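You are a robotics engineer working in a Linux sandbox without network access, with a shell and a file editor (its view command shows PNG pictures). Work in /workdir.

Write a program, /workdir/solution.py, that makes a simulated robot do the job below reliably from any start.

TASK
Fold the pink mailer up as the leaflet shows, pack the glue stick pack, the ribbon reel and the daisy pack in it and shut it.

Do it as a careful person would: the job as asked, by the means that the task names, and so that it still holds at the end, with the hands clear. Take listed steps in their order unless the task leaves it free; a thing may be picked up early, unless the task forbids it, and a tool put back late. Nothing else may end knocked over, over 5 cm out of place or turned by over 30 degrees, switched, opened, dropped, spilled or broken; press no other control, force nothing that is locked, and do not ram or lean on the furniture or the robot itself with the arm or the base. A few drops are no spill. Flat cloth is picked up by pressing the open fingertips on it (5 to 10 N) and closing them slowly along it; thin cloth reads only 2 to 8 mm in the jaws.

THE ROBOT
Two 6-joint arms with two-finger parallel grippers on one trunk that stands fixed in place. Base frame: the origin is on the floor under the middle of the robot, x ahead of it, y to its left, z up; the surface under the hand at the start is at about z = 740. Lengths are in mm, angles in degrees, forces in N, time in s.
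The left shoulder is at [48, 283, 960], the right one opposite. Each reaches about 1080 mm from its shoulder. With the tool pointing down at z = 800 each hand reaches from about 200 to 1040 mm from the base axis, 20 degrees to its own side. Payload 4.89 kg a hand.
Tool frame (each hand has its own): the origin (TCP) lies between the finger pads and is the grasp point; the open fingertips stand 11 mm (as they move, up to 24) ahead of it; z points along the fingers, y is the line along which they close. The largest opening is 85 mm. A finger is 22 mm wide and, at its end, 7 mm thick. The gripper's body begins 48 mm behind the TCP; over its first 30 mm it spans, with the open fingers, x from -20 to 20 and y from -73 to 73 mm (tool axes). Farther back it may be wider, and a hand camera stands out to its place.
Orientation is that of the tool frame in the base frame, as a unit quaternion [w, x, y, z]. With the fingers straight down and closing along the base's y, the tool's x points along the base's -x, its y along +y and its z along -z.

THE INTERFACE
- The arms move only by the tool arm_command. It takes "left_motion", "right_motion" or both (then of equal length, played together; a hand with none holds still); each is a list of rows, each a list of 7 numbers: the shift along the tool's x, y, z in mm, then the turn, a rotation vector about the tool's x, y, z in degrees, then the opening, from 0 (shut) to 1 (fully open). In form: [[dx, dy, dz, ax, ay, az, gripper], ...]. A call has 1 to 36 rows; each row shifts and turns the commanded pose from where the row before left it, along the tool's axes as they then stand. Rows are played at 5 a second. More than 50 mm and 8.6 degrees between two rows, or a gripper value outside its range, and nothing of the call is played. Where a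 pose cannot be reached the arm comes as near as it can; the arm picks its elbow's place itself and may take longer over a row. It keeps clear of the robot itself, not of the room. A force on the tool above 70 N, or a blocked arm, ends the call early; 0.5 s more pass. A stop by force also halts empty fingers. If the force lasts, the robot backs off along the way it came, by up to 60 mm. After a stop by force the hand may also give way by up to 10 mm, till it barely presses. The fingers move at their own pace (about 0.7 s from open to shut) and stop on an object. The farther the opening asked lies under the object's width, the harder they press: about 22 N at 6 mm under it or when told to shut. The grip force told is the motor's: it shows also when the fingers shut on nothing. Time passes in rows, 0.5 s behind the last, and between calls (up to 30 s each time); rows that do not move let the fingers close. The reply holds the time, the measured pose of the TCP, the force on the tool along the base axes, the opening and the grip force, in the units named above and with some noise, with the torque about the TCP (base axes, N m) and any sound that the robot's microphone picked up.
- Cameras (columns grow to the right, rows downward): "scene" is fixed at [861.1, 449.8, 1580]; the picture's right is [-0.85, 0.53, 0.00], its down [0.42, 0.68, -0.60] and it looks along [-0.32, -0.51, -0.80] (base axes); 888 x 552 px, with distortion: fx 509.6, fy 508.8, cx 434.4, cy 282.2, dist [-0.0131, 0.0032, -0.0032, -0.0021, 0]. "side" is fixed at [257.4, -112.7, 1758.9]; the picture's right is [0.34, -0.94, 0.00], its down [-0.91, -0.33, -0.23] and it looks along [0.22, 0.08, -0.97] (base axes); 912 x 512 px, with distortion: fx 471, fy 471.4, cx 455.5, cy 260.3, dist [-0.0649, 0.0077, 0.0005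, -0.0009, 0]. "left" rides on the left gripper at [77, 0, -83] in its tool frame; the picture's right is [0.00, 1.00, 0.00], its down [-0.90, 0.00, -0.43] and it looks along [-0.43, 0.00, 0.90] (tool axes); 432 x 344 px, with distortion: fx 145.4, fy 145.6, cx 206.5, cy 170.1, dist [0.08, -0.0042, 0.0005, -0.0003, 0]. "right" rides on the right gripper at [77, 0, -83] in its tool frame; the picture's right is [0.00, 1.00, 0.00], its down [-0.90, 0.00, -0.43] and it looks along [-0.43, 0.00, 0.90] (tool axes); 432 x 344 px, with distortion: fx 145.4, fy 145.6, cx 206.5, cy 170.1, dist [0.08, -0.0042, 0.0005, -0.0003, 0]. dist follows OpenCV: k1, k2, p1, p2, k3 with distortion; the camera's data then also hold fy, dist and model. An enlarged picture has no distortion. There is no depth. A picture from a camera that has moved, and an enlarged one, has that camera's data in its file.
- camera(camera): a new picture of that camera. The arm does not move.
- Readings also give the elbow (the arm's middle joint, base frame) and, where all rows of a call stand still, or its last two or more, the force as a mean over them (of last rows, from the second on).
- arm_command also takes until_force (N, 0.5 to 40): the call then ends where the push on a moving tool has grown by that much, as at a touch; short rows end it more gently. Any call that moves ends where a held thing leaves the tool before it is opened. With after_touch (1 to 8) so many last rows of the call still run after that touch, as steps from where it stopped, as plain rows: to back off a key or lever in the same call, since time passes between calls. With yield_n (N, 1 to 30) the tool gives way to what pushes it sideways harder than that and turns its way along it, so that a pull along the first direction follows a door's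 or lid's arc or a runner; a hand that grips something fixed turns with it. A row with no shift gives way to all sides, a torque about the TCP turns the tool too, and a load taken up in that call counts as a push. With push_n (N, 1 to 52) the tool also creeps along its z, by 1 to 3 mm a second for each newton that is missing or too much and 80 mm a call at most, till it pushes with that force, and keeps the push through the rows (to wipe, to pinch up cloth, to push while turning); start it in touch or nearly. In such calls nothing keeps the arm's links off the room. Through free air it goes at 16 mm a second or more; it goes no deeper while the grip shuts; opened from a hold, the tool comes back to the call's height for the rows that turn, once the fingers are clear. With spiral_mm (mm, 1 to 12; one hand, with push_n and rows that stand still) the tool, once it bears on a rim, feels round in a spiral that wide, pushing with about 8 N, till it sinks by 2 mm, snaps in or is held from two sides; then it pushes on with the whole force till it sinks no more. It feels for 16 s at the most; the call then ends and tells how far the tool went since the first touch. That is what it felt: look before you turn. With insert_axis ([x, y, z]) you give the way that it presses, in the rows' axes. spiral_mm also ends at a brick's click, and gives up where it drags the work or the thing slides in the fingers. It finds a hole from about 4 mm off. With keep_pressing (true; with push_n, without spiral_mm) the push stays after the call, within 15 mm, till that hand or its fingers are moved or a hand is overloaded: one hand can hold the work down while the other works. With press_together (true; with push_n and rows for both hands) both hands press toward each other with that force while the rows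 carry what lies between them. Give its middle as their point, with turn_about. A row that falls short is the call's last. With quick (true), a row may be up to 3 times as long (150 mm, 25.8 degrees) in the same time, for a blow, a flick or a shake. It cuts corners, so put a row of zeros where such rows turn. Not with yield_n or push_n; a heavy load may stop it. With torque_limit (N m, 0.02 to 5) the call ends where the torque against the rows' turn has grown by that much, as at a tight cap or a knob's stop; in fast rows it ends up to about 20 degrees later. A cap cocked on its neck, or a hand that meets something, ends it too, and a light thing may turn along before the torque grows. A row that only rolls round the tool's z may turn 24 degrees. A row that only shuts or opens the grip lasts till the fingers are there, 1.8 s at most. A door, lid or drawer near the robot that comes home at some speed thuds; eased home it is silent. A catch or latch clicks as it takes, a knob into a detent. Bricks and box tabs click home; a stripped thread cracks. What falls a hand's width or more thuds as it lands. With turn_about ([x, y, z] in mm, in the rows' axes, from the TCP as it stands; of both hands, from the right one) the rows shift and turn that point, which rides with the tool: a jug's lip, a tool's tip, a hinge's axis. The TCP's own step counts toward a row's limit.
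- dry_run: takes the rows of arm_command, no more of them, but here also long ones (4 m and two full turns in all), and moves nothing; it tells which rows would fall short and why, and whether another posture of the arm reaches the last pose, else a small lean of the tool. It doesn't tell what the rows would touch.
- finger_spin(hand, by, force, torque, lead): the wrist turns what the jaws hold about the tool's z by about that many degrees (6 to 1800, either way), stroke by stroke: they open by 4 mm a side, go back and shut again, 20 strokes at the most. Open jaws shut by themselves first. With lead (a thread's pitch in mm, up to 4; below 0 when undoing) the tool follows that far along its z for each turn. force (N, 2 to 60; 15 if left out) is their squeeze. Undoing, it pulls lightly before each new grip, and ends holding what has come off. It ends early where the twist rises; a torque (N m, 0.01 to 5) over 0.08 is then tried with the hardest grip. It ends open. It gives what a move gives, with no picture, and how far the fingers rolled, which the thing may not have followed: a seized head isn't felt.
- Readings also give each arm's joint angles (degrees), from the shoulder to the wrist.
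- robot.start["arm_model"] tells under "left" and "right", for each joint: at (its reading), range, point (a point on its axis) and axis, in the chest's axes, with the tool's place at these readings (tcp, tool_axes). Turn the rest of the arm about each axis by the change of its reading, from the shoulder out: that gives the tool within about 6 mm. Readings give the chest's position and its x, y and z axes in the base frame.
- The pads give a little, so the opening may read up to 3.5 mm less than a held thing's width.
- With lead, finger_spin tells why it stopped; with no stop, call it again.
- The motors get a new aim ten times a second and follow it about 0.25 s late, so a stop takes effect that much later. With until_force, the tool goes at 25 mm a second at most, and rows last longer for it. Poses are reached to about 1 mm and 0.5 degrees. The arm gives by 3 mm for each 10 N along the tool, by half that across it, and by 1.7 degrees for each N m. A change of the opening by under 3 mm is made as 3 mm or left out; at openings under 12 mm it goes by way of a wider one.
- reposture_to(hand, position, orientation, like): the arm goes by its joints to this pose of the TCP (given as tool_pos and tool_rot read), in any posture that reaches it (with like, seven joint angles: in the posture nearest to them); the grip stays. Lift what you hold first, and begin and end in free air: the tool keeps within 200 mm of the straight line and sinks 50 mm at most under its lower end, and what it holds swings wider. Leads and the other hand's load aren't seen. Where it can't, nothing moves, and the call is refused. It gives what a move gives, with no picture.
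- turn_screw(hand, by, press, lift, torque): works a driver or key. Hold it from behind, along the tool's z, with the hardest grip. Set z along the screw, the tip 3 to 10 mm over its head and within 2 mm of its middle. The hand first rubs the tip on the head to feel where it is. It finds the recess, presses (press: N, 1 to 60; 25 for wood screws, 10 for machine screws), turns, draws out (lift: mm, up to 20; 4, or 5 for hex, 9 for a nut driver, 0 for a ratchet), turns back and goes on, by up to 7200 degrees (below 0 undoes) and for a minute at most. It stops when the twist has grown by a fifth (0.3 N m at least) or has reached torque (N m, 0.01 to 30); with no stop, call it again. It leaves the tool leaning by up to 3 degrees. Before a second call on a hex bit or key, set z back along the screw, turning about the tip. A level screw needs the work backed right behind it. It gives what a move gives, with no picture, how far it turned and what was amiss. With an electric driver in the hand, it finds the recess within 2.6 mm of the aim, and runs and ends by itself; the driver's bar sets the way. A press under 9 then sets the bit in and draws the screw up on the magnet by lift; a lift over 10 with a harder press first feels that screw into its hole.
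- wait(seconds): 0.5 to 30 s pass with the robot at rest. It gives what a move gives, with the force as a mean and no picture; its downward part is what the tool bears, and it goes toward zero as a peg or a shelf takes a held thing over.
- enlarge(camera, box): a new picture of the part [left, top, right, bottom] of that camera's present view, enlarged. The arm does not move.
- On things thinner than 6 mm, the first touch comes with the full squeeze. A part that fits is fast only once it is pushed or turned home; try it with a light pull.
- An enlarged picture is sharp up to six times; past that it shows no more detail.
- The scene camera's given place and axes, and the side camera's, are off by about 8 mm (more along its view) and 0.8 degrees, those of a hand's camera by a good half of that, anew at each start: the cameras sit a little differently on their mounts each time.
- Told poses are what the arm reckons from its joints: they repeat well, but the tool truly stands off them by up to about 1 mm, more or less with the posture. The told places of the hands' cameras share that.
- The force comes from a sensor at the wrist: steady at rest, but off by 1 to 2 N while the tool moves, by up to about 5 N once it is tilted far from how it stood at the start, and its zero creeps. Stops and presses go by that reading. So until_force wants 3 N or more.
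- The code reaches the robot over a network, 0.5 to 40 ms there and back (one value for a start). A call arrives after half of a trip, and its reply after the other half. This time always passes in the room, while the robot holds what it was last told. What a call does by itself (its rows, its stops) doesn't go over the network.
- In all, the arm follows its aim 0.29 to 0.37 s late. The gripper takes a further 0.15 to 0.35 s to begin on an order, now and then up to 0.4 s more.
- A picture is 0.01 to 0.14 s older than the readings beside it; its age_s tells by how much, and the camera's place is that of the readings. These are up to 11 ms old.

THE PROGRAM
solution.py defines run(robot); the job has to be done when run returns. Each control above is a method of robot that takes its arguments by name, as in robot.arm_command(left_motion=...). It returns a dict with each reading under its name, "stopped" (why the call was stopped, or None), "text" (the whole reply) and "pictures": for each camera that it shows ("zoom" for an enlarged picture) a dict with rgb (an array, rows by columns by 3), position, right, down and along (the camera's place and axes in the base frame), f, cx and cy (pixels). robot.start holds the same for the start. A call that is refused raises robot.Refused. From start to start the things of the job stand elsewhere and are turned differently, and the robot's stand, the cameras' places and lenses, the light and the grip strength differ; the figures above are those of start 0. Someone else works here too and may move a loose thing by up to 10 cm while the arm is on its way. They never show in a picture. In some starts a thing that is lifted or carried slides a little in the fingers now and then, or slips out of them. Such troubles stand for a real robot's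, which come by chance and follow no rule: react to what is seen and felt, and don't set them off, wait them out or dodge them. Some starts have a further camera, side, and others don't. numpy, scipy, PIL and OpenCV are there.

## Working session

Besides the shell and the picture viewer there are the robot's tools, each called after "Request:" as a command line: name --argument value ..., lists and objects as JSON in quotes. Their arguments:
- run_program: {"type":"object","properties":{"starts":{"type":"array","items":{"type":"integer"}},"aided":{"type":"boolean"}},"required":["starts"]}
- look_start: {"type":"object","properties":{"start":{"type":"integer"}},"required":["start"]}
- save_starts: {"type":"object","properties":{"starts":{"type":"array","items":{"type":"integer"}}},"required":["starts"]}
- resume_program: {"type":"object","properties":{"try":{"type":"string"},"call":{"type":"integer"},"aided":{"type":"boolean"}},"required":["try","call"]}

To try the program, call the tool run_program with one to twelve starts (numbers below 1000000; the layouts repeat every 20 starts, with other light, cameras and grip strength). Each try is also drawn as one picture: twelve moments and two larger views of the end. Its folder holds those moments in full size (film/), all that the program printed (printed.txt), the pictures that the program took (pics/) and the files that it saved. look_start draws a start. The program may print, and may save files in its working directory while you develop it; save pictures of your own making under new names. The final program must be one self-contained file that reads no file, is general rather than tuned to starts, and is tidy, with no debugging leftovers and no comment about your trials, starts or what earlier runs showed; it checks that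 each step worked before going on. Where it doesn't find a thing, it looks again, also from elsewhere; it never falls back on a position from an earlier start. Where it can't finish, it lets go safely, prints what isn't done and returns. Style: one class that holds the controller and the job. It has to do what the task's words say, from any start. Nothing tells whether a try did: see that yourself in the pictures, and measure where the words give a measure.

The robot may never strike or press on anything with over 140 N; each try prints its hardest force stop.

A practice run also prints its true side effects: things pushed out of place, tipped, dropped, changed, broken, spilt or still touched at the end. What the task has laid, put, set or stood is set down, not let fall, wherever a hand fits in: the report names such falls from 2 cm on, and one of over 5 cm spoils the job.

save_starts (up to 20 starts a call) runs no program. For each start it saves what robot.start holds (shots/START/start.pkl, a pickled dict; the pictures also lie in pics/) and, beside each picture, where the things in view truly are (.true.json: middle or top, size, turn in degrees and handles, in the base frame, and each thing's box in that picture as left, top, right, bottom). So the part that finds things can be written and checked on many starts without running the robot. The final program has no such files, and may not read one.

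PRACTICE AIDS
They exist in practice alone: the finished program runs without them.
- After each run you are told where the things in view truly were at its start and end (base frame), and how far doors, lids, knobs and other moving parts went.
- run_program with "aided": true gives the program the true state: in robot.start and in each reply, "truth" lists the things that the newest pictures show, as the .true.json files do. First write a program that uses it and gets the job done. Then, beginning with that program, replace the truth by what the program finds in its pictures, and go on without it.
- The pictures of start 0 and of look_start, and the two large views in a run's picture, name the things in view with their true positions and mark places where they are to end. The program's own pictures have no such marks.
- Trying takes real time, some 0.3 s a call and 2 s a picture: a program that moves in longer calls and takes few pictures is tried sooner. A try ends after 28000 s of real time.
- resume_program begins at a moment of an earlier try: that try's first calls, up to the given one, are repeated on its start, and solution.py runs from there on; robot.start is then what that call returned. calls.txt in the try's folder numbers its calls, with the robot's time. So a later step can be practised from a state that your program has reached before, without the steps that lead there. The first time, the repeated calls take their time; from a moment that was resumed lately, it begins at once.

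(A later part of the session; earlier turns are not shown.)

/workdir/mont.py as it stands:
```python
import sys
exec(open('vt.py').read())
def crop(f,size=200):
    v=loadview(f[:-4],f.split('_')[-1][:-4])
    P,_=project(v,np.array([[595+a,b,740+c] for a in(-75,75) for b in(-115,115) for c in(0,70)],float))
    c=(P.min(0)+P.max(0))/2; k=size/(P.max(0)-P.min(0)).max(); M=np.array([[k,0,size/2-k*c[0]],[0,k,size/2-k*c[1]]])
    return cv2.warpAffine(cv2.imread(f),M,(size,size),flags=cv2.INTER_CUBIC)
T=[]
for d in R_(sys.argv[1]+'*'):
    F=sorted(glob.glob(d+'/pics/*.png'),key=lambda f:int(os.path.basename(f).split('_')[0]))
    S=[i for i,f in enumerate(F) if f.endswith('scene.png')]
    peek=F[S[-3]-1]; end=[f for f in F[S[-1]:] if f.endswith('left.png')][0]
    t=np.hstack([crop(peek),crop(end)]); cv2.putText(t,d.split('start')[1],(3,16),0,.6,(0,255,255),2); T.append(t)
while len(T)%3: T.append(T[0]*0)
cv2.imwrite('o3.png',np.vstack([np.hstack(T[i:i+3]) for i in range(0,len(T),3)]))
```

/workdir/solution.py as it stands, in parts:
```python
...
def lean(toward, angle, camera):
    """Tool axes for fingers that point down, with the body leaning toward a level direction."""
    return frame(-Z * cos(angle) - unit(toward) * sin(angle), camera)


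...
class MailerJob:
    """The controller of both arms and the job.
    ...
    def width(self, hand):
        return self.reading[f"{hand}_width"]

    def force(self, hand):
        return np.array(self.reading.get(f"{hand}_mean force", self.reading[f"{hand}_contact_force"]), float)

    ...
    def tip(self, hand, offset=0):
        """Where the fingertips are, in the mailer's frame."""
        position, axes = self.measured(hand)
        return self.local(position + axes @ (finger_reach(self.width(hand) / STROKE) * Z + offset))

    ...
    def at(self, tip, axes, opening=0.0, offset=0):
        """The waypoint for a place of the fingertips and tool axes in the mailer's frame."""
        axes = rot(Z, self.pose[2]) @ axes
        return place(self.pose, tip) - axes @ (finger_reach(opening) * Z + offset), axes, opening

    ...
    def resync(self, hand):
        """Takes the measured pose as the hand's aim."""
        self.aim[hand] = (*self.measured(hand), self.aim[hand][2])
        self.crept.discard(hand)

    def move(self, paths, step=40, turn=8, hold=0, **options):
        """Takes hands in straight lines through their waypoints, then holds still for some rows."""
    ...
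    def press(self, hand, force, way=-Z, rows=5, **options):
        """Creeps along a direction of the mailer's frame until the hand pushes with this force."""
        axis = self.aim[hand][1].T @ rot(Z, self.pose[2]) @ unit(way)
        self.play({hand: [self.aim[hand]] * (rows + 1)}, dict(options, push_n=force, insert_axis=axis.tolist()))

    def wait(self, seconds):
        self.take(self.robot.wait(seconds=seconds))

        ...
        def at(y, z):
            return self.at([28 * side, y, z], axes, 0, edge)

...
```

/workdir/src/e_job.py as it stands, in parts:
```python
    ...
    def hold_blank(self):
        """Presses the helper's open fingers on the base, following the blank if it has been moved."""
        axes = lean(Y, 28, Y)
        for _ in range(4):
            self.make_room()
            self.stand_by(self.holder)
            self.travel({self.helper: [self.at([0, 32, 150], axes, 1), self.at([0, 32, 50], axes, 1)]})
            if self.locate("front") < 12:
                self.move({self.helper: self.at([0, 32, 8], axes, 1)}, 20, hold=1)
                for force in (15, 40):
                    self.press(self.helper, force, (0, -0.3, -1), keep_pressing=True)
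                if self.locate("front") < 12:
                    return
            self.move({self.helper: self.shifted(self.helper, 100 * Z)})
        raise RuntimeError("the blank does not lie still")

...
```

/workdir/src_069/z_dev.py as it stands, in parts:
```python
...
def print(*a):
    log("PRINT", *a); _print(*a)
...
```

```bash
cd /workdir && timeout 300 python3 mont.py 072; cut -c1-160 runs/072_start604/calls.txt | awk '{printf "%s:%s:%s  ", $1,$2,substr($4,1,3)} END{print ""}'; ls runs/072_start604/pics | grep png | tr '\n' ' '; ls runs/072_start604/film
```

```text
1:10.8:arm  2:10.9:cam  3:11.0:cam  4:11.0:cam  5:11.1:cam  6:14.6:arm  7:14.7:cam  8:14.8:cam  9:14.8:cam  10:14.9:cam  11:24.2:arm  12:26.5:arm  13:26.5:cam  14:28.1:arm  15:28.1:cam  16:29.5:arm  17:31.0:arm  18:33.3:arm  19:34.4:arm  20:35.5:arm  21:36.4:arm  22:38.1:arm  23:40.0:arm  24:41.7:arm  25:44.2:arm  26:47.9:arm  27:47.9:cam  28:50.5:arm  29:50.5:cam  30:52.8:arm  31:54.4:arm  32:56.5:arm  33:57.5:arm  34:59.3:arm  35:60.1:arm  36:61.8:arm  37:63.5:arm  38:65.2:arm  39:69.1:arm  40:71.8:arm  41:71.8:cam  42:73.8:arm  43:73.8:cam  44:75.5:arm  45:77.1:arm  46:79.4:arm  47:80.4:arm  48:82.6:arm  49:83.5:arm  50:85.2:arm  51:86.8:arm  52:88.5:arm  53:90.6:arm  54:95.7:arm  55:95.7:cam  56:95.8:cam  57:95.9:cam  58:95.9:cam  59:98.2:arm  60:100.1:arm  61:101.2:arm  62:102.9:arm  63:104.8:arm  64:109.7:arm  65:114.0:arm  66:114.0:cam  67:114.1:cam  68:114.2:cam  69:114.2:cam  70:117.8:arm  71:117.8:cam  72:117.9:cam  73:117.9:cam  74:118.0:cam  75:122.5:arm  76:127.7:arm  77:127.7:cam  78:127.8:cam  79:127.8:cam  80:127.9:cam  81:130.2:arm  82:132.1:arm  83:134.0:arm  84:134.1:cam  85:134.1:cam  86:134.2:cam  87:134.2:cam  88:140.1:arm  89:141.8:arm  90:143.4:arm  91:144.5:arm  92:146.6:arm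  93:149.7:arm  94:151.6:arm  95:154.3:arm  96:158.8:arm  97:160.7:arm  98:163.2:arm  99:164.6:arm  100:169.1:arm  101:171.8:arm  102:171.8:cam  103:171.9:cam  104:172.0:cam  105:172.0:cam  106:178.2:arm  107:183.0:arm  108:184.2:arm  109:185.7:arm  110:187.6:arm  111:188.7:arm  112:192.6:arm  113:194.1:arm  114:195.9:arm  115:201.4:arm  116:202.9:arm  117:202.9:cam  118:203.0:cam  119:203.1:cam  120:203.1:cam  121:208.4:arm  122:209.7:arm  123:211.4:arm  124:213.3:arm  125:217.2:arm  126:220.1:arm  127:221.7:arm  128:223.2:arm  129:224.7:arm  130:245.2:wai  131:247.9:arm  132:250.6:arm  133:254.9:arm  134:255.0:cam  135:255.1:cam  136:255.1:cam  137:255.1:cam  138:260.4:arm  139:260.5:cam  140:260.5:cam  141:260.6:cam  142:260.6:cam  143:266.5:arm  144:274.4:arm  145:278.1:arm  146:280.6:arm  147:286.7:arm  148:289.4:arm  149:294.5:arm  150:297.8:arm  151:298.9:arm  152:302.0:arm  153:304.9:arm  154:307.0:arm  155:310.3:arm  156:312.3:arm  157:313.5:arm  158:314.8:arm  159:316.1:arm  160:317.8:arm  161:319.3:arm  162:320.6:arm  163:322.1:arm  164:323.1:arm  165:325.0:arm  166:326.1:arm  167:327.6:arm  168:330.1:arm  169:331.4:arm  170:333.3:arm  171:334.3:arm  172:335.6:arm  173:337.3:arm  174:338.8:arm  175:340.5:arm  176:348.4:arm  177:350.1:arm  178:358.0:arm  179:361.7:arm  180:364.2:arm  181:370.3:arm  182:373.0:arm  183:378.1:arm  184:380.2:arm  185:381.2:arm  186:383.1:arm  187:386.0:arm  188:387.9:arm  189:391.2:arm  190:392.9:arm  191:393.9:arm  192:395.2:arm  193:396.5:arm  194:397.8:arm  195:399.4:arm  196:400.9:arm  197:402.2:arm  198:403.7:arm  199:404.8:arm  200:406.7:arm  201:407.8:arm  202:409.2:arm  203:411.7:arm  204:413.0:arm  205:414.5:arm  206:415.6:arm  207:416.9:arm  208:416.9:cam  209:417.0:cam  210:417.0:cam  211:417.1:cam  212:418.9:arm  213:421.4:arm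  214:422.7:arm  215:422.7:cam  216:422.8:cam  217:422.9:cam  218:422.9:cam  219:425.8:arm  220:427.1:arm  221:428.8:arm  222:433.5:arm  223:434.8:arm  224:436.5:arm  225:439.9:arm  226:442.0:arm  227:443.5:arm  228:445.0:arm  229:446.1:arm  230:451.0:arm  231:451.1:cam  232:451.1:cam  233:451.2:cam  234:451.2:cam  235:453.1:cam  236:453.2:cam  237:453.2:cam  238:453.3:cam  239:458.7:arm  240:458.7:cam  241:461.5:arm  242:461.5:cam  243:464.0:arm  244:465.6:arm  245:467.9:arm  246:469.0:arm  247:473.5:arm  248:475.6:arm  249:476.4:arm  250:477.9:arm  251:479.8:arm  252:481.5:arm  253:482.6:arm  254:486.1:arm  255:486.1:cam  256:489.6:arm  257:489.7:cam  258:489.8:cam  259:489.8:cam  260:489.9:cam  261:493.7:arm  262:493.7:cam  263:495.3:arm  264:495.3:cam  265:496.7:arm  266:498.2:arm  267:500.5:arm  268:501.6:arm  269:503.7:arm  270:506.1:arm  271:507.0:arm  272:508.8:arm  273:510.4:arm  274:512.1:arm  275:513.2:arm  276:514.7:arm  277:514.7:cam  278:518.2:arm  279:518.3:cam  280:518.4:cam  281:518.4:cam  282:518.5:cam  283:521.6:arm  284:521.7:cam  285:523.6:arm  286:523.6:cam  287:525.3:arm  288:526.9:arm  289:529.1:arm  290:530.2:arm  291:532.5:arm  292:535.3:arm  293:537.1:arm  294:538.8:arm  295:540.7:arm  296:542.4:arm  297:544.1:arm  298:545.6:arm  299:545.6:cam  300:549.1:arm  301:549.2:cam  302:549.2:cam  303:549.3:cam  304:549.4:cam  305:554.5:arm  306:556.0:arm  307:557.7:arm  308:561.8:arm  309:564.5:arm  310:566.0:arm  311:567.2:arm  312:571.1:arm  313:575.6:arm  314:577.1:arm  315:579.3:arm  316:580.5:arm  317:584.4:arm  318:587.7:arm  319:590.8:arm  320:593.6:arm  321:596.0:arm  322:597.5:arm  323:598.8:arm  324:598.9:cam  325:598.9:cam  326:599.0:cam  327:599.0:cam  328:604.1:arm  329:609.7:wai  330:611.6:arm  331:616.0:arm  332:621.6:wai  333:621.6:cam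  334:621.7:cam  335:621.7:cam  336:621.8:cam  
000_left.png 000_right.png 000_scene.png 000_side.png 003_scene.png 004_right.png 005_left.png 006_side.png 008_scene.png 009_right.png 010_left.png 011_side.png 015_right.png 017_right.png 033_left.png 035_left.png 051_right.png 053_right.png 069_scene.png 070_right.png 071_left.png 072_side.png 082_scene.png 083_right.png 084_left.png 085_side.png 087_scene.png 088_right.png 089_left.png 090_side.png 094_scene.png 095_right.png 096_left.png 097_side.png 101_scene.png 102_right.png 103_left.png 104_side.png 123_scene.png 124_right.png 125_left.png 126_side.png 140_scene.png 141_right.png 142_left.png 143_side.png 159_scene.png 160_right.png 161_left.png 162_side.png 164_scene.png 165_right.png 166_left.png 167_side.png 241_scene.png 242_right.png 243_left.png 244_side.png 248_scene.png 249_right.png 250_left.png 251_side.png 265_scene.png 266_right.png 267_left.png 268_side.png 269_scene.png 270_right.png 271_left.png 272_side.png 274_left.png 276_left.png 290_left.png 292_scene.png 293_right.png 294_left.png 295_side.png 297_right.png 299_right.png 312_right.png 315_scene.png 316_right.png 317_left.png 318_side.png 320_right.png 322_right.png 336_right.png 338_scene.png 339_right.png 340_left.png 341_side.png 362_scene.png 363_right.png 364_left.png 365_side.png 371_scene.png 372_right.png 373_left.png 374_side.png 00_0s.png
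01_36s.png
02_72s.png
03_114s.png
04_150s.png
05_203s.png
06_289s.png
07_402s.png
08_453s.png
09_518s.png
10_579s.png
11_622s.png
```

View /workdir/o3.png

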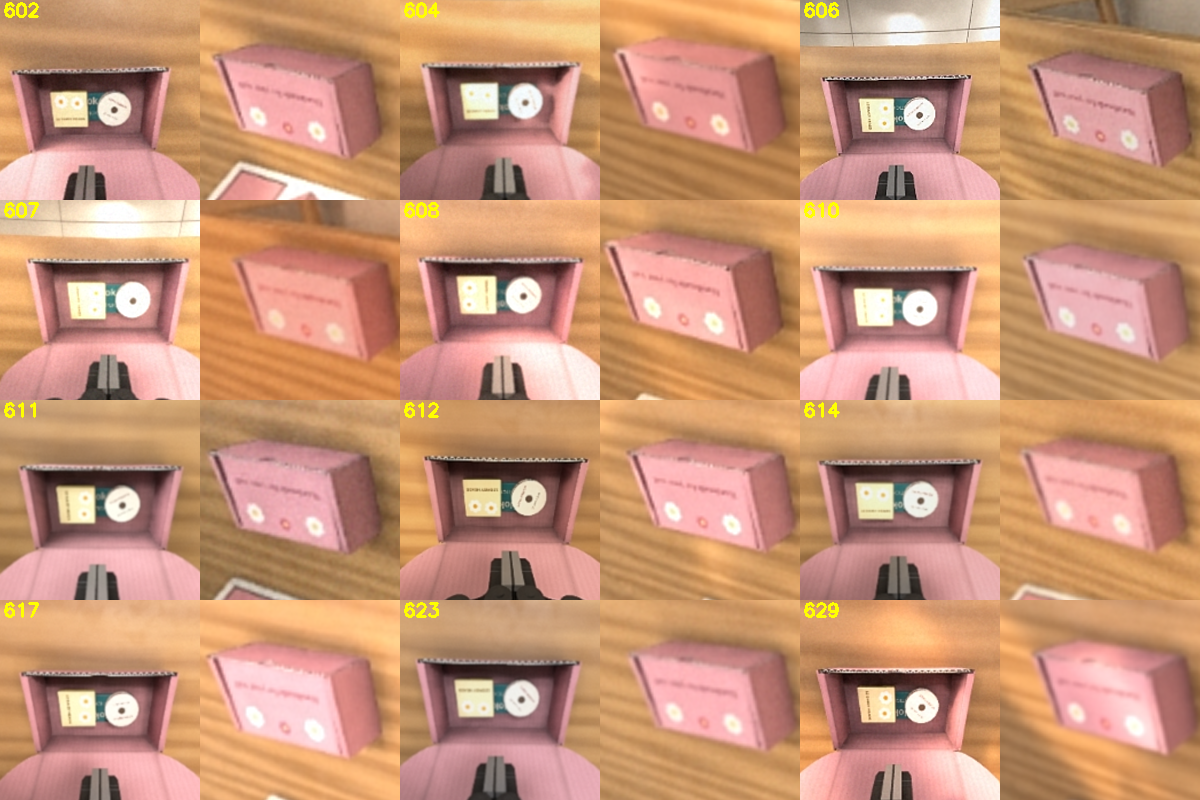

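View /workdir/runs/072_start604/film.png

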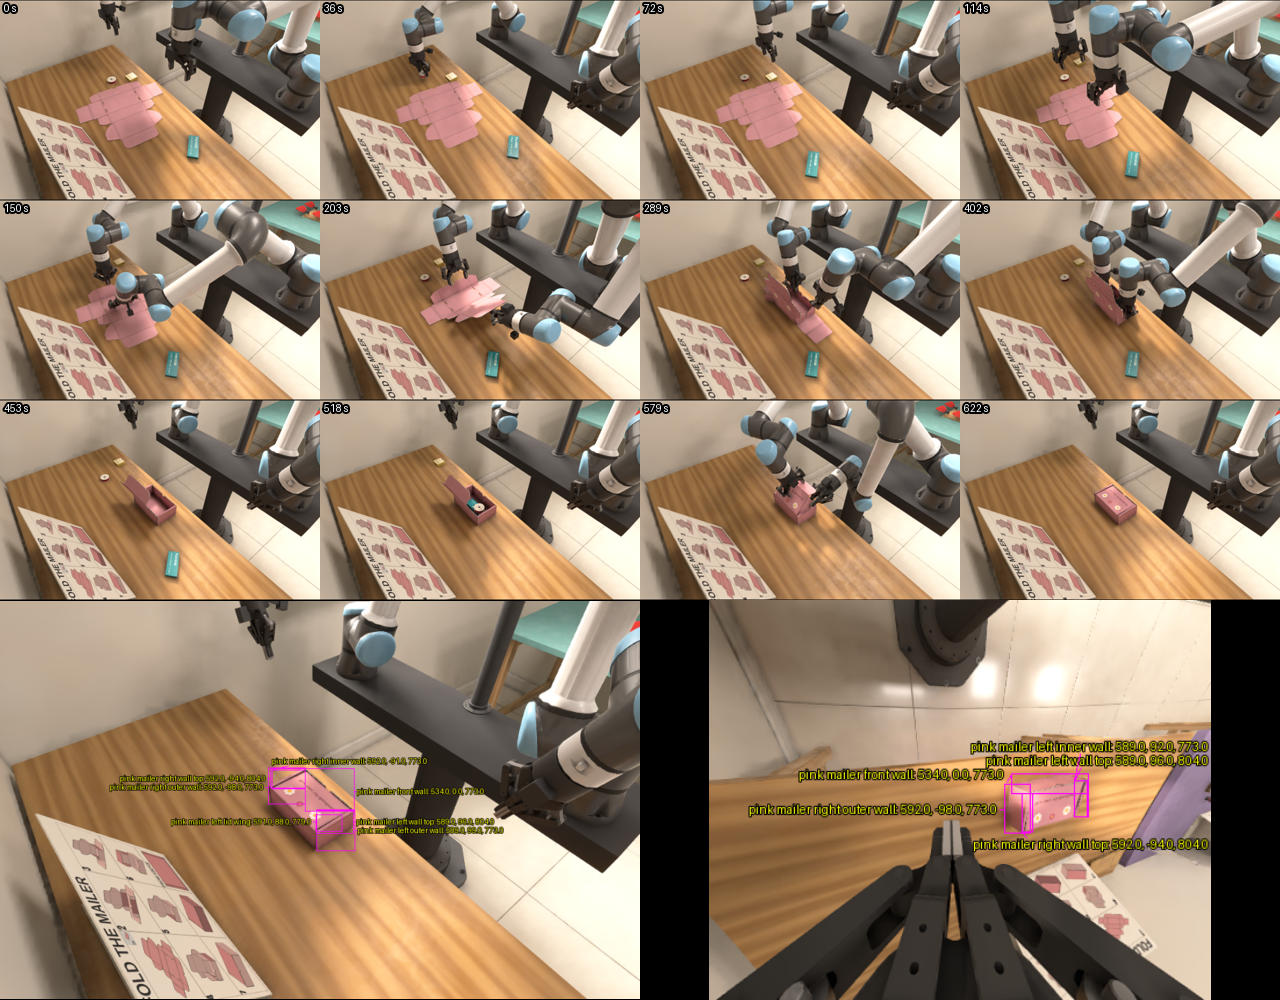

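```bash
cd /workdir && cat solution_070.py > solution.py && cat >> solution.py <<'EOF'


def run(robot):
    j = MailerJob(robot)
    j.pose = np.array([707., -147, -10]); j.holder, j.helper = "right", "left"
    print("start", j.tip("left"), j.force("left"))
    axes = lean(Y, 28, Y)
    for forces in ((15, 40), (15, 40), (15, 40), (15, 28, 40), (15, 28, 40), (15, 28, 40)):
        try:
            for f in forces:
                t = j.reading["t"]
                j.press("left", f, (0, -0.3, -1), keep_pressing=True)
                print(forces, f, np.round(j.tip("left"), 1), np.round(j.force("left"), 1), round(j.reading["t"] - t, 1), round(j.width("left"),1))
            j.wait(1); print("   after", np.round(j.tip("left"), 1), np.round(j.force("left"), 1))
        except RuntimeError as e:
            print(forces, e, np.round(j.tip("left"), 1), np.round(j.force("left"), 1))
        j.move({"left": j.at([0, 32, 50], axes, 1)}, 20, hold=2)
        j.resync("left")
        j.move({"left": j.at([0, 32, 8], axes, 1)}, 20, hold=1)
EOF
```

```text
(no output)
```

Request:
resume_program --try "072_start604" --call 59

```text
start 604: the program ran to its end; ended at 152 s after 32 calls; force stops 1, the hardest at 70 N; side effects: kit box is still touched; picture: runs/073_start604/film.png
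truly, at the start (base frame, mm): pink mailer middle [707.0, -147.0, 741.0], turned -10.0 degrees; glue stick pack middle [600.0, 288.0, 748.0], turned 42.0 degrees; pink mailer inside top [708.0, -143.0, 743.0], turned -10.0 degrees; ribbon reel middle [669.0, -322.0, 749.0], turned 20.0 degrees; daisy pack middle [562.0, -275.0, 749.0], turned 92.0 degrees; pink mailer left lid wing middle [628.0, 44.0, 741.0], turned to 0.0 degrees (shut 90.0, open 0.0); pink mailer left back ear middle [603.0, -41.0, 741.0], turned to 0.0 degrees (shut 90.0, open 0.0); pink mailer left front ear middle [574.0, -212.0, 741.0], turned to -0.0 degrees (shut 90.0, open 0.0); pink mailer tuck flap middle [750.0, 106.0, 741.0], turned to -0.0 degrees (shut 90.0, open 0.0); pink mailer lid middle [736.0, 25.0, 741.0], turned to -0.0 degrees (shut 90.0, open 0.0); pink mailer front wall middle [692.0, -234.0, 741.0], turned to 0.0 degrees (shut 90.0, open 0.0); pink mailer left inner wall middle [511.0, -114.0, 741.0], turned to 0.0 degrees (shut 90.0, open 0.0); pink mailer left wall top middle [545.0, -119.0, 741.0], turned to 0.0 degrees (shut 90.0, open 0.0); pink mailer left outer wall middle [579.0, -125.0, 741.0], turned to -0.0 degrees (shut 90.0, open 0.0); pink mailer back wall middle [722.0, -60.0, 741.0], turned to -0.0 degrees (shut 90.0, open 0.0); pink mailer right front ear middle [811.0, -253.0, 741.0], turned to -0.0 degrees (shut 90.0, open 0.0)
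truly, at the end (base frame, mm): pink mailer middle [708.0, -156.0, 741.0], turned -10.0 degrees; glue stick pack middle [723.0, 293.0, 748.0], turned 43.0 degrees; pink mailer inside top [709.0, -153.0, 743.0], turned -10.0 degrees; ribbon reel middle [692.0, -365.0, 749.0], turned 21.0 degrees; daisy pack middle [544.0, -455.0, 749.0], turned 92.0 degrees; pink mailer back wall middle [724.0, -70.0, 742.0], turned to 0.0 degrees (shut 90.0, open 0.0); pink mailer left back ear middle [605.0, -50.0, 742.0], turned to 0.2 degrees (shut 90.0, open 0.0); pink mailer lid middle [739.0, 15.0, 742.0], turned to -0.0 degrees (shut 90.0, open 0.0); pink mailer right back ear middle [841.0, -92.0, 742.0], turned to 0.3 degrees (shut 90.0, open 0.0); pink mailer front wall middle [692.0, -243.0, 742.0], turned to 0.1 degrees (shut 90.0, open 0.0); pink mailer left outer wall middle [580.0, -133.0, 742.0], turned to 0.1 degrees (shut 90.0, open 0.0); pink mailer right outer wall middle [836.0, -180.0, 742.0], turned to 0.0 degrees (shut 90.0, open 0.0); pink mailer left lid wing middle [630.0, 35.0, 742.0], turned to 0.0 degrees (shut 90.0, open 0.0); pink mailer left wall top middle [546.0, -127.0, 742.0], turned to -0.1 degrees (shut 90.0, open 0.0); pink mailer right lid wing middle [847.0, -4.0, 742.0], turned to 0.1 degrees (shut 90.0, open 0.0); pink mailer right wall top middle [870.0, -186.0, 742.0], turned to -0.0 degrees (shut 90.0, open 0.0)
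truly, parts that move: pink mailer left lid wing turns from 90 (shut) to 0 (open) degrees: 0 at the start, 0 to 0 on the way, 0 at the end; pink mailer left back ear turns from 90 (shut) to 0 (open) degrees: 0 at the start, 0 to 0.2 on the way, 0.2 at the end; pink mailer left front ear turns from 90 (shut) to 0 (open) degrees: -0 at the start, -0 to 0.1 on the way, 0.1 at the end; pink mailer tuck flap turns from 90 (shut) to 0 (open) degrees: -0 at the start, -0 to -0 on the way, -0 at the end; pink mailer lid turns from 90 (shut) to 0 (open) degrees: -0 at the start, -0.2 to -0 on the way, -0 at the end; pink mailer front wall turns from 90 (shut) to 0 (open) degrees: 0 at the start, 0 to 0.1 on the way, 0.1 at the end; pink mailer left inner wall turns from 90 (shut) to 0 (open) degrees: 0 at the start, 0 to 0 on the way, 0 at the end; pink mailer left wall top turns from 90 (shut) to 0 (open) degrees: 0 at the start, -0.1 to 0 on the way, -0.1 at the end
start [-0.53140915 32.57563554  8.34743143] [-1.3 -0.5 -0.6]
(15, 40) 15 [ 0.3 32.1  7.5] [-3.1  4.1 12.4] 1.9 85.6
(15, 40) stopped in row 4 (left hand): the force on the tool passed its limit at 70 N (the readings are from after the stop); the commanded pose is now the measured one [ 1.4 31.1  8.1] [-5.   9.6 25.8]
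(15, 40) 15 [ 1.5 30.3  7.7] [-3.1  3.7 12.5] 1.8 85.6
(15, 40) 40 [ 2.1 30.   7.4] [-6.9 11.8 33.4] 1.9 86.0
   after [ 2.2 30.   7.4] [-7.3 12.9 38.1]
(15, 40) 15 [ 0.7 31.6  7.7] [-3.   4.  12.6] 1.9 85.6
(15, 40) 40 [ 1.5 30.5  7.6] [-7.2 11.8 32.7] 1.9 86.0
   after [ 1.6 30.3  7.6] [-7.3 13.  36.8]
(15, 28, 40) 15 [ 0.4 31.5  7.7] [-3.1  3.4 12.4] 1.9 85.6
(15, 28, 40) 28 [ 1.2 31.1  7.5] [-4.8  8.  24.9] 1.9 86.0
(15, 28, 40) 40 [ 1.8 30.8  7.3] [-6.9 12.4 36.4] 1.9 86.0
   after [ 1.8 30.5  7.1] [-6.9 12.4 38. ]
(15, 28, 40) 15 [ 1.  30.9  7.6] [-2.6  4.7 12.5] 1.9 85.6
(15, 28, 40) 28 [ 1.3 30.5  7.3] [-5.2 10.2 24.6] 1.8 85.6
(15, 28, 40) 40 [ 1.6 30.5  7.4] [-7.2 13.8 35.7] 1.9 85.6
   after [ 1.8 30.4  7.4] [-7.  13.7 36.4]
(15, 28, 40) 15 [ 0.3 32.2  7.8] [-2.8  4.7 12.1] 1.9 85.6
(15, 28, 40) 28 [ 1.1 31.6  7.7] [-4.4  9.2 24.1] 1.9 85.6
(15, 28, 40) 40 [ 1.7 31.3  7.5] [-7.  13.1 36.3] 1.9 86.0
   after [ 1.7 31.   7.3] [-7.1 13.1 38. ]
```

```bash
cd /workdir && sed -i 's/for forces in ((15, 40), (15, 40), (15, 40), (15, 28, 40), (15, 28, 40), (15, 28, 40)):/for forces in [(15, 28, 40)] * 10:/; s/^                print(forces, f, np.round(j.tip.*$/                pass/' solution.py && tail -18 solution.py | head -12
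```

```text
def run(robot):
    j = MailerJob(robot)
    j.pose = np.array([707., -147, -10]); j.holder, j.helper = "right", "left"
    print("start", j.tip("left"), j.force("left"))
    axes = lean(Y, 28, Y)
    for forces in [(15, 28, 40)] * 10:
        try:
            for f in forces:
                t = j.reading["t"]
                j.press("left", f, (0, -0.3, -1), keep_pressing=True)
                pass
```

Request:
resume_program --try "072_start604" --call 59

```text
start 604: the program ran to its end; ended at 200 s after 60 calls; force stops 0; side effects: kit box back is still touched; picture: runs/074_start604/film.png
truly, at the start (base frame, mm): pink mailer middle [707.0, -147.0, 741.0], turned -10.0 degrees; glue stick pack middle [600.0, 288.0, 748.0], turned 42.0 degrees; pink mailer inside top [708.0, -143.0, 743.0], turned -10.0 degrees; ribbon reel middle [669.0, -322.0, 749.0], turned 20.0 degrees; daisy pack middle [562.0, -275.0, 749.0], turned 92.0 degrees; pink mailer left lid wing middle [628.0, 44.0, 741.0], turned to 0.0 degrees (shut 90.0, open 0.0); pink mailer left back ear middle [603.0, -41.0, 741.0], turned to 0.0 degrees (shut 90.0, open 0.0); pink mailer left front ear middle [574.0, -212.0, 741.0], turned to -0.0 degrees (shut 90.0, open 0.0); pink mailer tuck flap middle [750.0, 106.0, 741.0], turned to -0.0 degrees (shut 90.0, open 0.0); pink mailer lid middle [736.0, 25.0, 741.0], turned to -0.0 degrees (shut 90.0, open 0.0); pink mailer front wall middle [692.0, -234.0, 741.0], turned to 0.0 degrees (shut 90.0, open 0.0); pink mailer left inner wall middle [511.0, -114.0, 741.0], turned to 0.0 degrees (shut 90.0, open 0.0); pink mailer left wall top middle [545.0, -119.0, 741.0], turned to 0.0 degrees (shut 90.0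, open 0.0); pink mailer left outer wall middle [579.0, -125.0, 741.0], turned to -0.0 degrees (shut 90.0, open 0.0); pink mailer back wall middle [722.0, -60.0, 741.0], turned to -0.0 degrees (shut 90.0, open 0.0); pink mailer right front ear middle [811.0, -253.0, 741.0], turned to -0.0 degrees (shut 90.0, open 0.0)
truly, at the end (base frame, mm): pink mailer middle [708.0, -165.0, 741.0], turned -10.0 degrees; glue stick pack middle [723.0, 293.0, 748.0], turned 43.0 degrees; pink mailer inside top [709.0, -161.0, 743.0], turned -10.0 degrees; ribbon reel middle [692.0, -365.0, 749.0], turned 21.0 degrees; daisy pack middle [544.0, -455.0, 749.0], turned 92.0 degrees; pink mailer back wall middle [724.0, -78.0, 741.0], turned to 0.0 degrees (shut 90.0, open 0.0); pink mailer lid middle [739.0, 7.0, 742.0], turned to 0.0 degrees (shut 90.0, open 0.0); pink mailer left back ear middle [606.0, -58.0, 742.0], turned to 0.1 degrees (shut 90.0, open 0.0); pink mailer right back ear middle [842.0, -101.0, 742.0], turned to 0.0 degrees (shut 90.0, open 0.0); pink mailer left outer wall middle [580.0, -142.0, 742.0], turned to 0.0 degrees (shut 90.0, open 0.0); pink mailer front wall middle [693.0, -251.0, 742.0], turned to 0.1 degrees (shut 90.0, open 0.0); pink mailer right outer wall middle [836.0, -188.0, 742.0], turned to 0.0 degrees (shut 90.0, open 0.0); pink mailer left lid wing middle [631.0, 27.0, 742.0], turned to 0.1 degrees (shut 90.0, open 0.0); pink mailer right lid wing middle [848.0, -13.0, 742.0], turned to 0.0 degrees (shut 90.0, open 0.0); pink mailer left wall top middle [546.0, -136.0, 742.0], turned to -0.0 degrees (shut 90.0, open 0.0); pink mailer right wall top middle [870.0, -195.0, 742.0], turned to 0.0 degrees (shut 90.0, open 0.0)
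truly, parts that move: pink mailer left lid wing turns from 90 (shut) to 0 (open) degrees: 0 at the start, 0 to 0.1 on the way, 0.1 at the end; pink mailer left back ear turns from 90 (shut) to 0 (open) degrees: 0 at the start, 0 to 0.1 on the way, 0.1 at the end; pink mailer left front ear turns from 90 (shut) to 0 (open) degrees: -0 at the start, -0 to -0 on the way, 0 at the end; pink mailer tuck flap turns from 90 (shut) to 0 (open) degrees: -0 at the start, -0 to -0 on the way, -0 at the end; pink mailer lid turns from 90 (shut) to 0 (open) degrees: -0 at the start, -0 to -0 on the way, 0 at the end; pink mailer front wall turns from 90 (shut) to 0 (open) degrees: 0 at the start, 0 to 0.1 on the way, 0.1 at the end; pink mailer left inner wall turns from 90 (shut) to 0 (open) degrees: 0 at the start, 0 to 0 on the way, 0 at the end; pink mailer left wall top turns from 90 (shut) to 0 (open) degrees: 0 at the start, 0 to 0 on the way, -0 at the end
start [-0.53140915 32.57563554  8.34743143] [-1.3 -0.5 -0.6]
   after [ 1.2 31.6  7.3] [-7.2 13.3 37. ]
   after [ 1.5 30.2  7.4] [-7.4 13.2 37.9]
   after [ 1.3 30.9  7.5] [-7.1 12.8 37.3]
   after [ 1.9 30.1  7.4] [-6.9 13.5 36.5]
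   after [ 1.9 30.   7.4] [-7.1 13.4 36.6]
   after [ 1.6 30.2  7.6] [-7.  13.6 36.3]
   after [ 1.4 30.8  7.7] [-6.6 13.  37.5]
   after [ 1.5 30.4  7.3] [-7.3 12.9 37.9]
   after [ 1.7 30.7  7.6] [-6.8 13.2 36.5]
   after [ 2.  29.9  6.9] [-7.7 13.6 36.6]
```

```bash
cd /workdir && sed -i 's/for force in (15, 40):/for force in (15, 28, 40):/' src/e_job.py && ./build.sh final && diff solution_070.py solution.py; cp solution.py solution_075.py; grep -nE "open\(|pickle|truth|imwrite|TODO|debug|trial" solution.py; grep -n "print(" solution.py; grep -c "^class " solution.py; python3 - <<'EOF'
import ast,re
s=open('/workdir/solution.py').read(); t=ast.parse(s)
names=[n.name for n in ast.walk(t) if isinstance(n,ast.FunctionDef)]+[x.id for n in t.body if isinstance(n,ast.Assign) for x in n.targets if isinstance(x,ast.Name)]
print("unused:",[n for n in names if len(re.findall(r'\b'+n+r'\b',s))<2]); print(max(map(len,s.splitlines())))
EOF
```

```text
1495 solution.py
980c980
<                 for force in (15, 40):
---
>                 for force in (15, 28, 40):
1450:                print(f"Trouble while withdrawing: {trouble}")
1465:                print(f"Trouble: {trouble}")
1489:                print(f"Stopped: {trouble}. Not done: {', '.join(what for what, _ in steps[index:])}.")
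1491:        print("The mailer is folded, packed and shut.")
1
unused: ['__init__']
119
```

Request:
run_program --starts '[700,701,703,704,705,709,713,715,716,718,719,727]'

```text
start 700: the program ran to its end; ended at 539 s after 290 calls; force stops 0; side effects: none; picture: runs/075_start700/film.png
truly, at the start (base frame, mm): pink mailer middle [522.0, 48.0, 741.0], turned -111.0 degrees; glue stick pack middle [681.0, 317.0, 748.0], turned -34.0 degrees; pink mailer inside top [526.0, 47.0, 743.0], turned -111.0 degrees; ribbon reel middle [593.0, -387.0, 749.0], turned 111.0 degrees; daisy pack middle [443.0, -308.0, 749.0], turned 139.0 degrees; pink mailer left outer wall middle [569.0, 169.0, 741.0], turned to -0.0 degrees (shut 90.0, open 0.0); pink mailer left wall top middle [582.0, 202.0, 741.0], turned to 0.0 degrees (shut 90.0, open 0.0); pink mailer left front ear middle [485.0, 191.0, 741.0], turned to -0.0 degrees (shut 90.0, open 0.0); pink mailer left back ear middle [646.0, 129.0, 741.0], turned to 0.0 degrees (shut 90.0, open 0.0); pink mailer left inner wall middle [594.0, 234.0, 741.0], turned to 0.0 degrees (shut 90.0, open 0.0); pink mailer front wall middle [440.0, 80.0, 741.0], turned to 0.0 degrees (shut 90.0, open 0.0); pink mailer right inner wall middle [450.0, -137.0, 741.0], turned to 0.0 degrees (shut 90.0, open 0.0); pink mailer back wall middle [604.0, 16.0, 741.0], turned to -0.0 degrees (shut 90.0, open 0.0); pink mailer right back ear middle [559.0, -95.0, 741.0], turned to 0.0 degrees (shut 90.0, open 0.0); pink mailer right wall top middle [462.0, -105.0, 741.0], turned to 0.0 degrees (shut 90.0, open 0.0); pink mailer right lid wing middle [645.0, -118.0, 741.0], turned to 0.0 degrees (shut 90.0,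 open 0.0)
truly, at the end (base frame, mm): pink mailer right wall top middle [601.0, -97.0, 805.0], turned to 90.3 degrees (shut 90.0, open 0.0); pink mailer left wall top middle [600.0, 93.0, 805.0], turned to 88.5 degrees (shut 90.0, open 0.0); pink mailer right outer wall middle [601.0, -101.0, 773.0], turned to 89.6 degrees (shut 90.0, open 0.0); pink mailer left outer wall middle [600.0, 96.0, 773.0], turned to 89.6 degrees (shut 90.0, open 0.0); pink mailer right inner wall middle [601.0, -94.0, 773.0], turned to 89.1 degrees (shut 90.0, open 0.0); pink mailer right lid wing middle [602.0, -90.0, 779.0], turned to 89.0 degrees (shut 90.0, open 0.0); pink mailer left inner wall middle [600.0, 89.0, 774.0], turned to 90.9 degrees (shut 90.0, open 0.0); pink mailer front wall middle [544.0, -3.0, 773.0], turned to 89.3 degrees (shut 90.0, open 0.0)
truly, parts that move: pink mailer left outer wall turns from 90 (shut) to 0 (open) degrees: -0 at the start, -0.1 to 90.4 on the way, 89.6 at the end; pink mailer left wall top turns from 90 (shut) to 0 (open) degrees: 0 at the start, 0 to 99.6 on the way, 88.5 at the end; pink mailer left front ear turns from 90 (shut) to 0 (open) degrees: -0 at the start, -0 to 163.4 on the way, 89.5 at the end; pink mailer left back ear turns from 90 (shut) to 0 (open) degrees: 0 at the start, -57.6 to 156.7 on the way, 89.5 at the end; pink mailer left inner wall turns from 90 (shut) to 0 (open) degrees: 0 at the start, 0 to 108.3 on the way, 90.9 at the end; pink mailer front wall turns from 90 (shut) to 0 (open) degrees: 0 at the start, 0 to 89.6 on the way, 89.3 at the end; pink mailer right inner wall turns from 90 (shut) to 0 (open) degrees: 0 at the start, 0 to 110.4 on the way, 89.1 at the end; pink mailer back wall turns from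 90 (shut) to 0 (open) degrees: -0 at the start, -0.2 to 155.8 on the way, 91 at the end
The mailer is folded, packed and shut.

start 701: the program ran to its end; ended at 556 s after 288 calls; force stops 0; side effects: none; picture: runs/075_start701/film.png
truly, at the start (base frame, mm): pink mailer middle [524.0, 143.0, 741.0], turned -74.0 degrees; glue stick pack middle [508.0, 498.0, 748.0], turned -107.0 degrees; pink mailer inside top [527.0, 145.0, 743.0], turned -74.0 degrees; ribbon reel middle [530.0, -367.0, 749.0], turned 21.0 degrees; daisy pack middle [440.0, -73.0, 749.0], turned -39.0 degrees; pink mailer left lid wing middle [661.0, 298.0, 741.0], turned to 0.0 degrees (shut 90.0, open 0.0); pink mailer left back ear middle [574.0, 283.0, 741.0], turned to 0.0 degrees (shut 90.0, open 0.0); pink mailer tuck flap middle [771.0, 215.0, 741.0], turned to -0.0 degrees (shut 90.0, open 0.0); pink mailer lid middle [691.0, 192.0, 741.0], turned to -0.0 degrees (shut 90.0, open 0.0); pink mailer back wall middle [608.0, 168.0, 741.0], turned to -0.0 degrees (shut 90.0, open 0.0); pink mailer left wall top middle [478.0, 302.0, 741.0], turned to 0.0 degrees (shut 90.0, open 0.0); pink mailer left inner wall middle [468.0, 335.0, 741.0], turned to 0.0 degrees (shut 90.0, open 0.0); pink mailer left outer wall middle [488.0, 268.0, 741.0], turned to -0.0 degrees (shut 90.0, open 0.0); leaflet middle [922.0, 154.0, 873.0], turned -79.0 degrees; pink mailer right inner wall middle [579.0, -48.0, 741.0], turned to 0.0 degrees (shut 90.0, open 0.0); pink mailer right lid wing middle [722.0, 86.0, 741.0], turned to 0.0 degrees (shut 90.0, open 0.0)
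truly, at the end (base frame, mm): pink mailer right wall top middle [593.0, -95.0, 804.0], turned to 92.2 degrees (shut 90.0, open 0.0); pink mailer left wall top middle [598.0, 95.0, 805.0], turned to 88.3 degrees (shut 90.0, open 0.0); pink mailer right outer wall middle [593.0, -99.0, 773.0], turned to 89.6 degrees (shut 90.0, open 0.0); pink mailer left outer wall middle [598.0, 98.0, 773.0], turned to 89.6 degrees (shut 90.0, open 0.0); pink mailer right inner wall middle [593.0, -92.0, 773.0], turned to 87.2 degrees (shut 90.0, open 0.0); pink mailer left inner wall middle [598.0, 91.0, 774.0], turned to 91.0 degrees (shut 90.0, open 0.0); pink mailer left lid wing middle [599.0, 87.0, 779.0], turned to 89.0 degrees (shut 90.0, open 0.0)
truly, parts that move: pink mailer left lid wing turns from 90 (shut) to 0 (open) degrees: 0 at the start, 0 to 95.2 on the way, 89 at the end; pink mailer left back ear turns from 90 (shut) to 0 (open) degrees: 0 at the start, -56.2 to 157.5 on the way, 89.5 at the end; pink mailer tuck flap turns from 90 (shut) to 0 (open) degrees: -0 at the start, -2.2 to 123.9 on the way, 88.2 at the end; pink mailer lid turns from 90 (shut) to 0 (open) degrees: -0 at the start, -50.6 to 91.4 on the way, 91.4 at the end; pink mailer back wall turns from 90 (shut) to 0 (open) degrees: -0 at the start, -0.2 to 155.4 on the way, 91 at the end; pink mailer left wall top turns from 90 (shut) to 0 (open) degrees: 0 at the start, 0 to 99 on the way, 88.3 at the end; pink mailer left inner wall turns from 90 (shut) to 0 (open) degrees: 0 at the start, 0 to 109.2 on the way, 91 at the end; pink mailer left outer wall turns from 90 (shut) to 0 (open) degrees: -0 at the start, -0 to 90.5 on the way, 89.6 at the end
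The mailer is folded, packed and shut.

start 703: the program ran to its end; ended at 591 s after 315 calls; force stops 0; side effects: none; picture: runs/075_start703/film.png
truly, at the start (base frame, mm): pink mailer middle [549.0, -126.0, 741.0], turned -79.0 degrees; glue stick pack middle [639.0, 212.0, 748.0], turned -39.0 degrees; pink mailer inside top [553.0, -125.0, 743.0], turned -79.0 degrees; ribbon reel middle [763.0, -290.0, 749.0], turned 58.0 degrees; daisy pack middle [600.0, -428.0, 749.0], turned -52.0 degrees; pink mailer right inner wall middle [589.0, -321.0, 741.0], turned to 0.0 degrees (shut 90.0, open 0.0); pink mailer right wall top middle [582.0, -288.0, 741.0], turned to 0.0 degrees (shut 90.0, open 0.0); pink mailer right outer wall middle [575.0, -254.0, 741.0], turned to -0.0 degrees (shut 90.0, open 0.0); pink mailer right front ear middle [488.0, -261.0, 741.0], turned to -0.0 degrees (shut 90.0, open 0.0); pink mailer right back ear middle [658.0, -227.0, 741.0], turned to 0.0 degrees (shut 90.0, open 0.0); pink mailer left lid wing middle [698.0, 17.0, 741.0], turned to 0.0 degrees (shut 90.0, open 0.0); pink mailer left back ear middle [610.0, 9.0, 741.0], turned to 0.0 degrees (shut 90.0, open 0.0); pink mailer left inner wall middle [509.0, 69.0, 741.0], turned to 0.0 degrees (shut 90.0, open 0.0); pink mailer right lid wing middle [742.0, -200.0, 741.0], turned to 0.0 degrees (shut 90.0, open 0.0); pink mailer left wall top middle [516.0, 35.0, 741.0], turned to 0.0 degrees (shut 90.0, open 0.0); pink mailer left outer wall middle [523.0, 1.0, 741.0], turned to -0.0 degrees (shut 90.0, open 0.0)
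truly, at the end (base frame, mm): pink mailer right wall top middle [597.0, -99.0, 804.0], turned to 92.1 degrees (shut 90.0, open 0.0); pink mailer left wall top middle [594.0, 91.0, 804.0], turned to 91.8 degrees (shut 90.0, open 0.0); pink mailer right outer wall middle [597.0, -102.0, 773.0], turned to 89.6 degrees (shut 90.0, open 0.0); pink mailer left outer wall middle [594.0, 95.0, 773.0], turned to 89.6 degrees (shut 90.0, open 0.0); pink mailer right inner wall middle [597.0, -95.0, 773.0], turned to 87.2 degrees (shut 90.0, open 0.0); pink mailer right lid wing middle [598.0, -91.0, 779.0], turned to 89.0 degrees (shut 90.0, open 0.0); pink mailer left inner wall middle [594.0, 88.0, 773.0], turned to 87.6 degrees (shut 90.0, open 0.0); pink mailer front wall middle [538.0, -5.0, 773.0], turned to 89.3 degrees (shut 90.0, open 0.0); pink mailer lid middle [596.0, -4.0, 802.0], turned to 91.4 degrees (shut 90.0, open 0.0)
truly, parts that move: pink mailer right inner wall turns from 90 (shut) to 0 (open) degrees: 0 at the start, 0 to 108.1 on the way, 87.2 at the end; pink mailer right wall top turns from 90 (shut) to 0 (open) degrees: 0 at the start, 0 to 99.6 on the way, 92.1 at the end; pink mailer right outer wall turns from 90 (shut) to 0 (open) degrees: -0 at the start, -0 to 90.4 on the way, 89.6 at the end; pink mailer right front ear turns from 90 (shut) to 0 (open) degrees: -0 at the start, -0 to 164.1 on the way, 89.5 at the end; pink mailer right back ear turns from 90 (shut) to 0 (open) degrees: 0 at the start, -55.6 to 160.9 on the way, 89.5 at the end; pink mailer left lid wing turns from 90 (shut) to 0 (open) degrees: 0 at the start, 0 to 96.2 on the way, 89 at the end; pink mailer left back ear turns from 90 (shut) to 0 (open) degrees: 0 at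 the start, -55.6 to 159.7 on the way, 89.5 at the end; pink mailer left inner wall turns from 90 (shut) to 0 (open) degrees: 0 at the start, 0 to 110.5 on the way, 87.6 at the end
The mailer is folded, packed and shut.

start 704: the program ran to its end; ended at 633 s after 343 calls; force stops 0; side effects: none; picture: runs/075_start704/film.png
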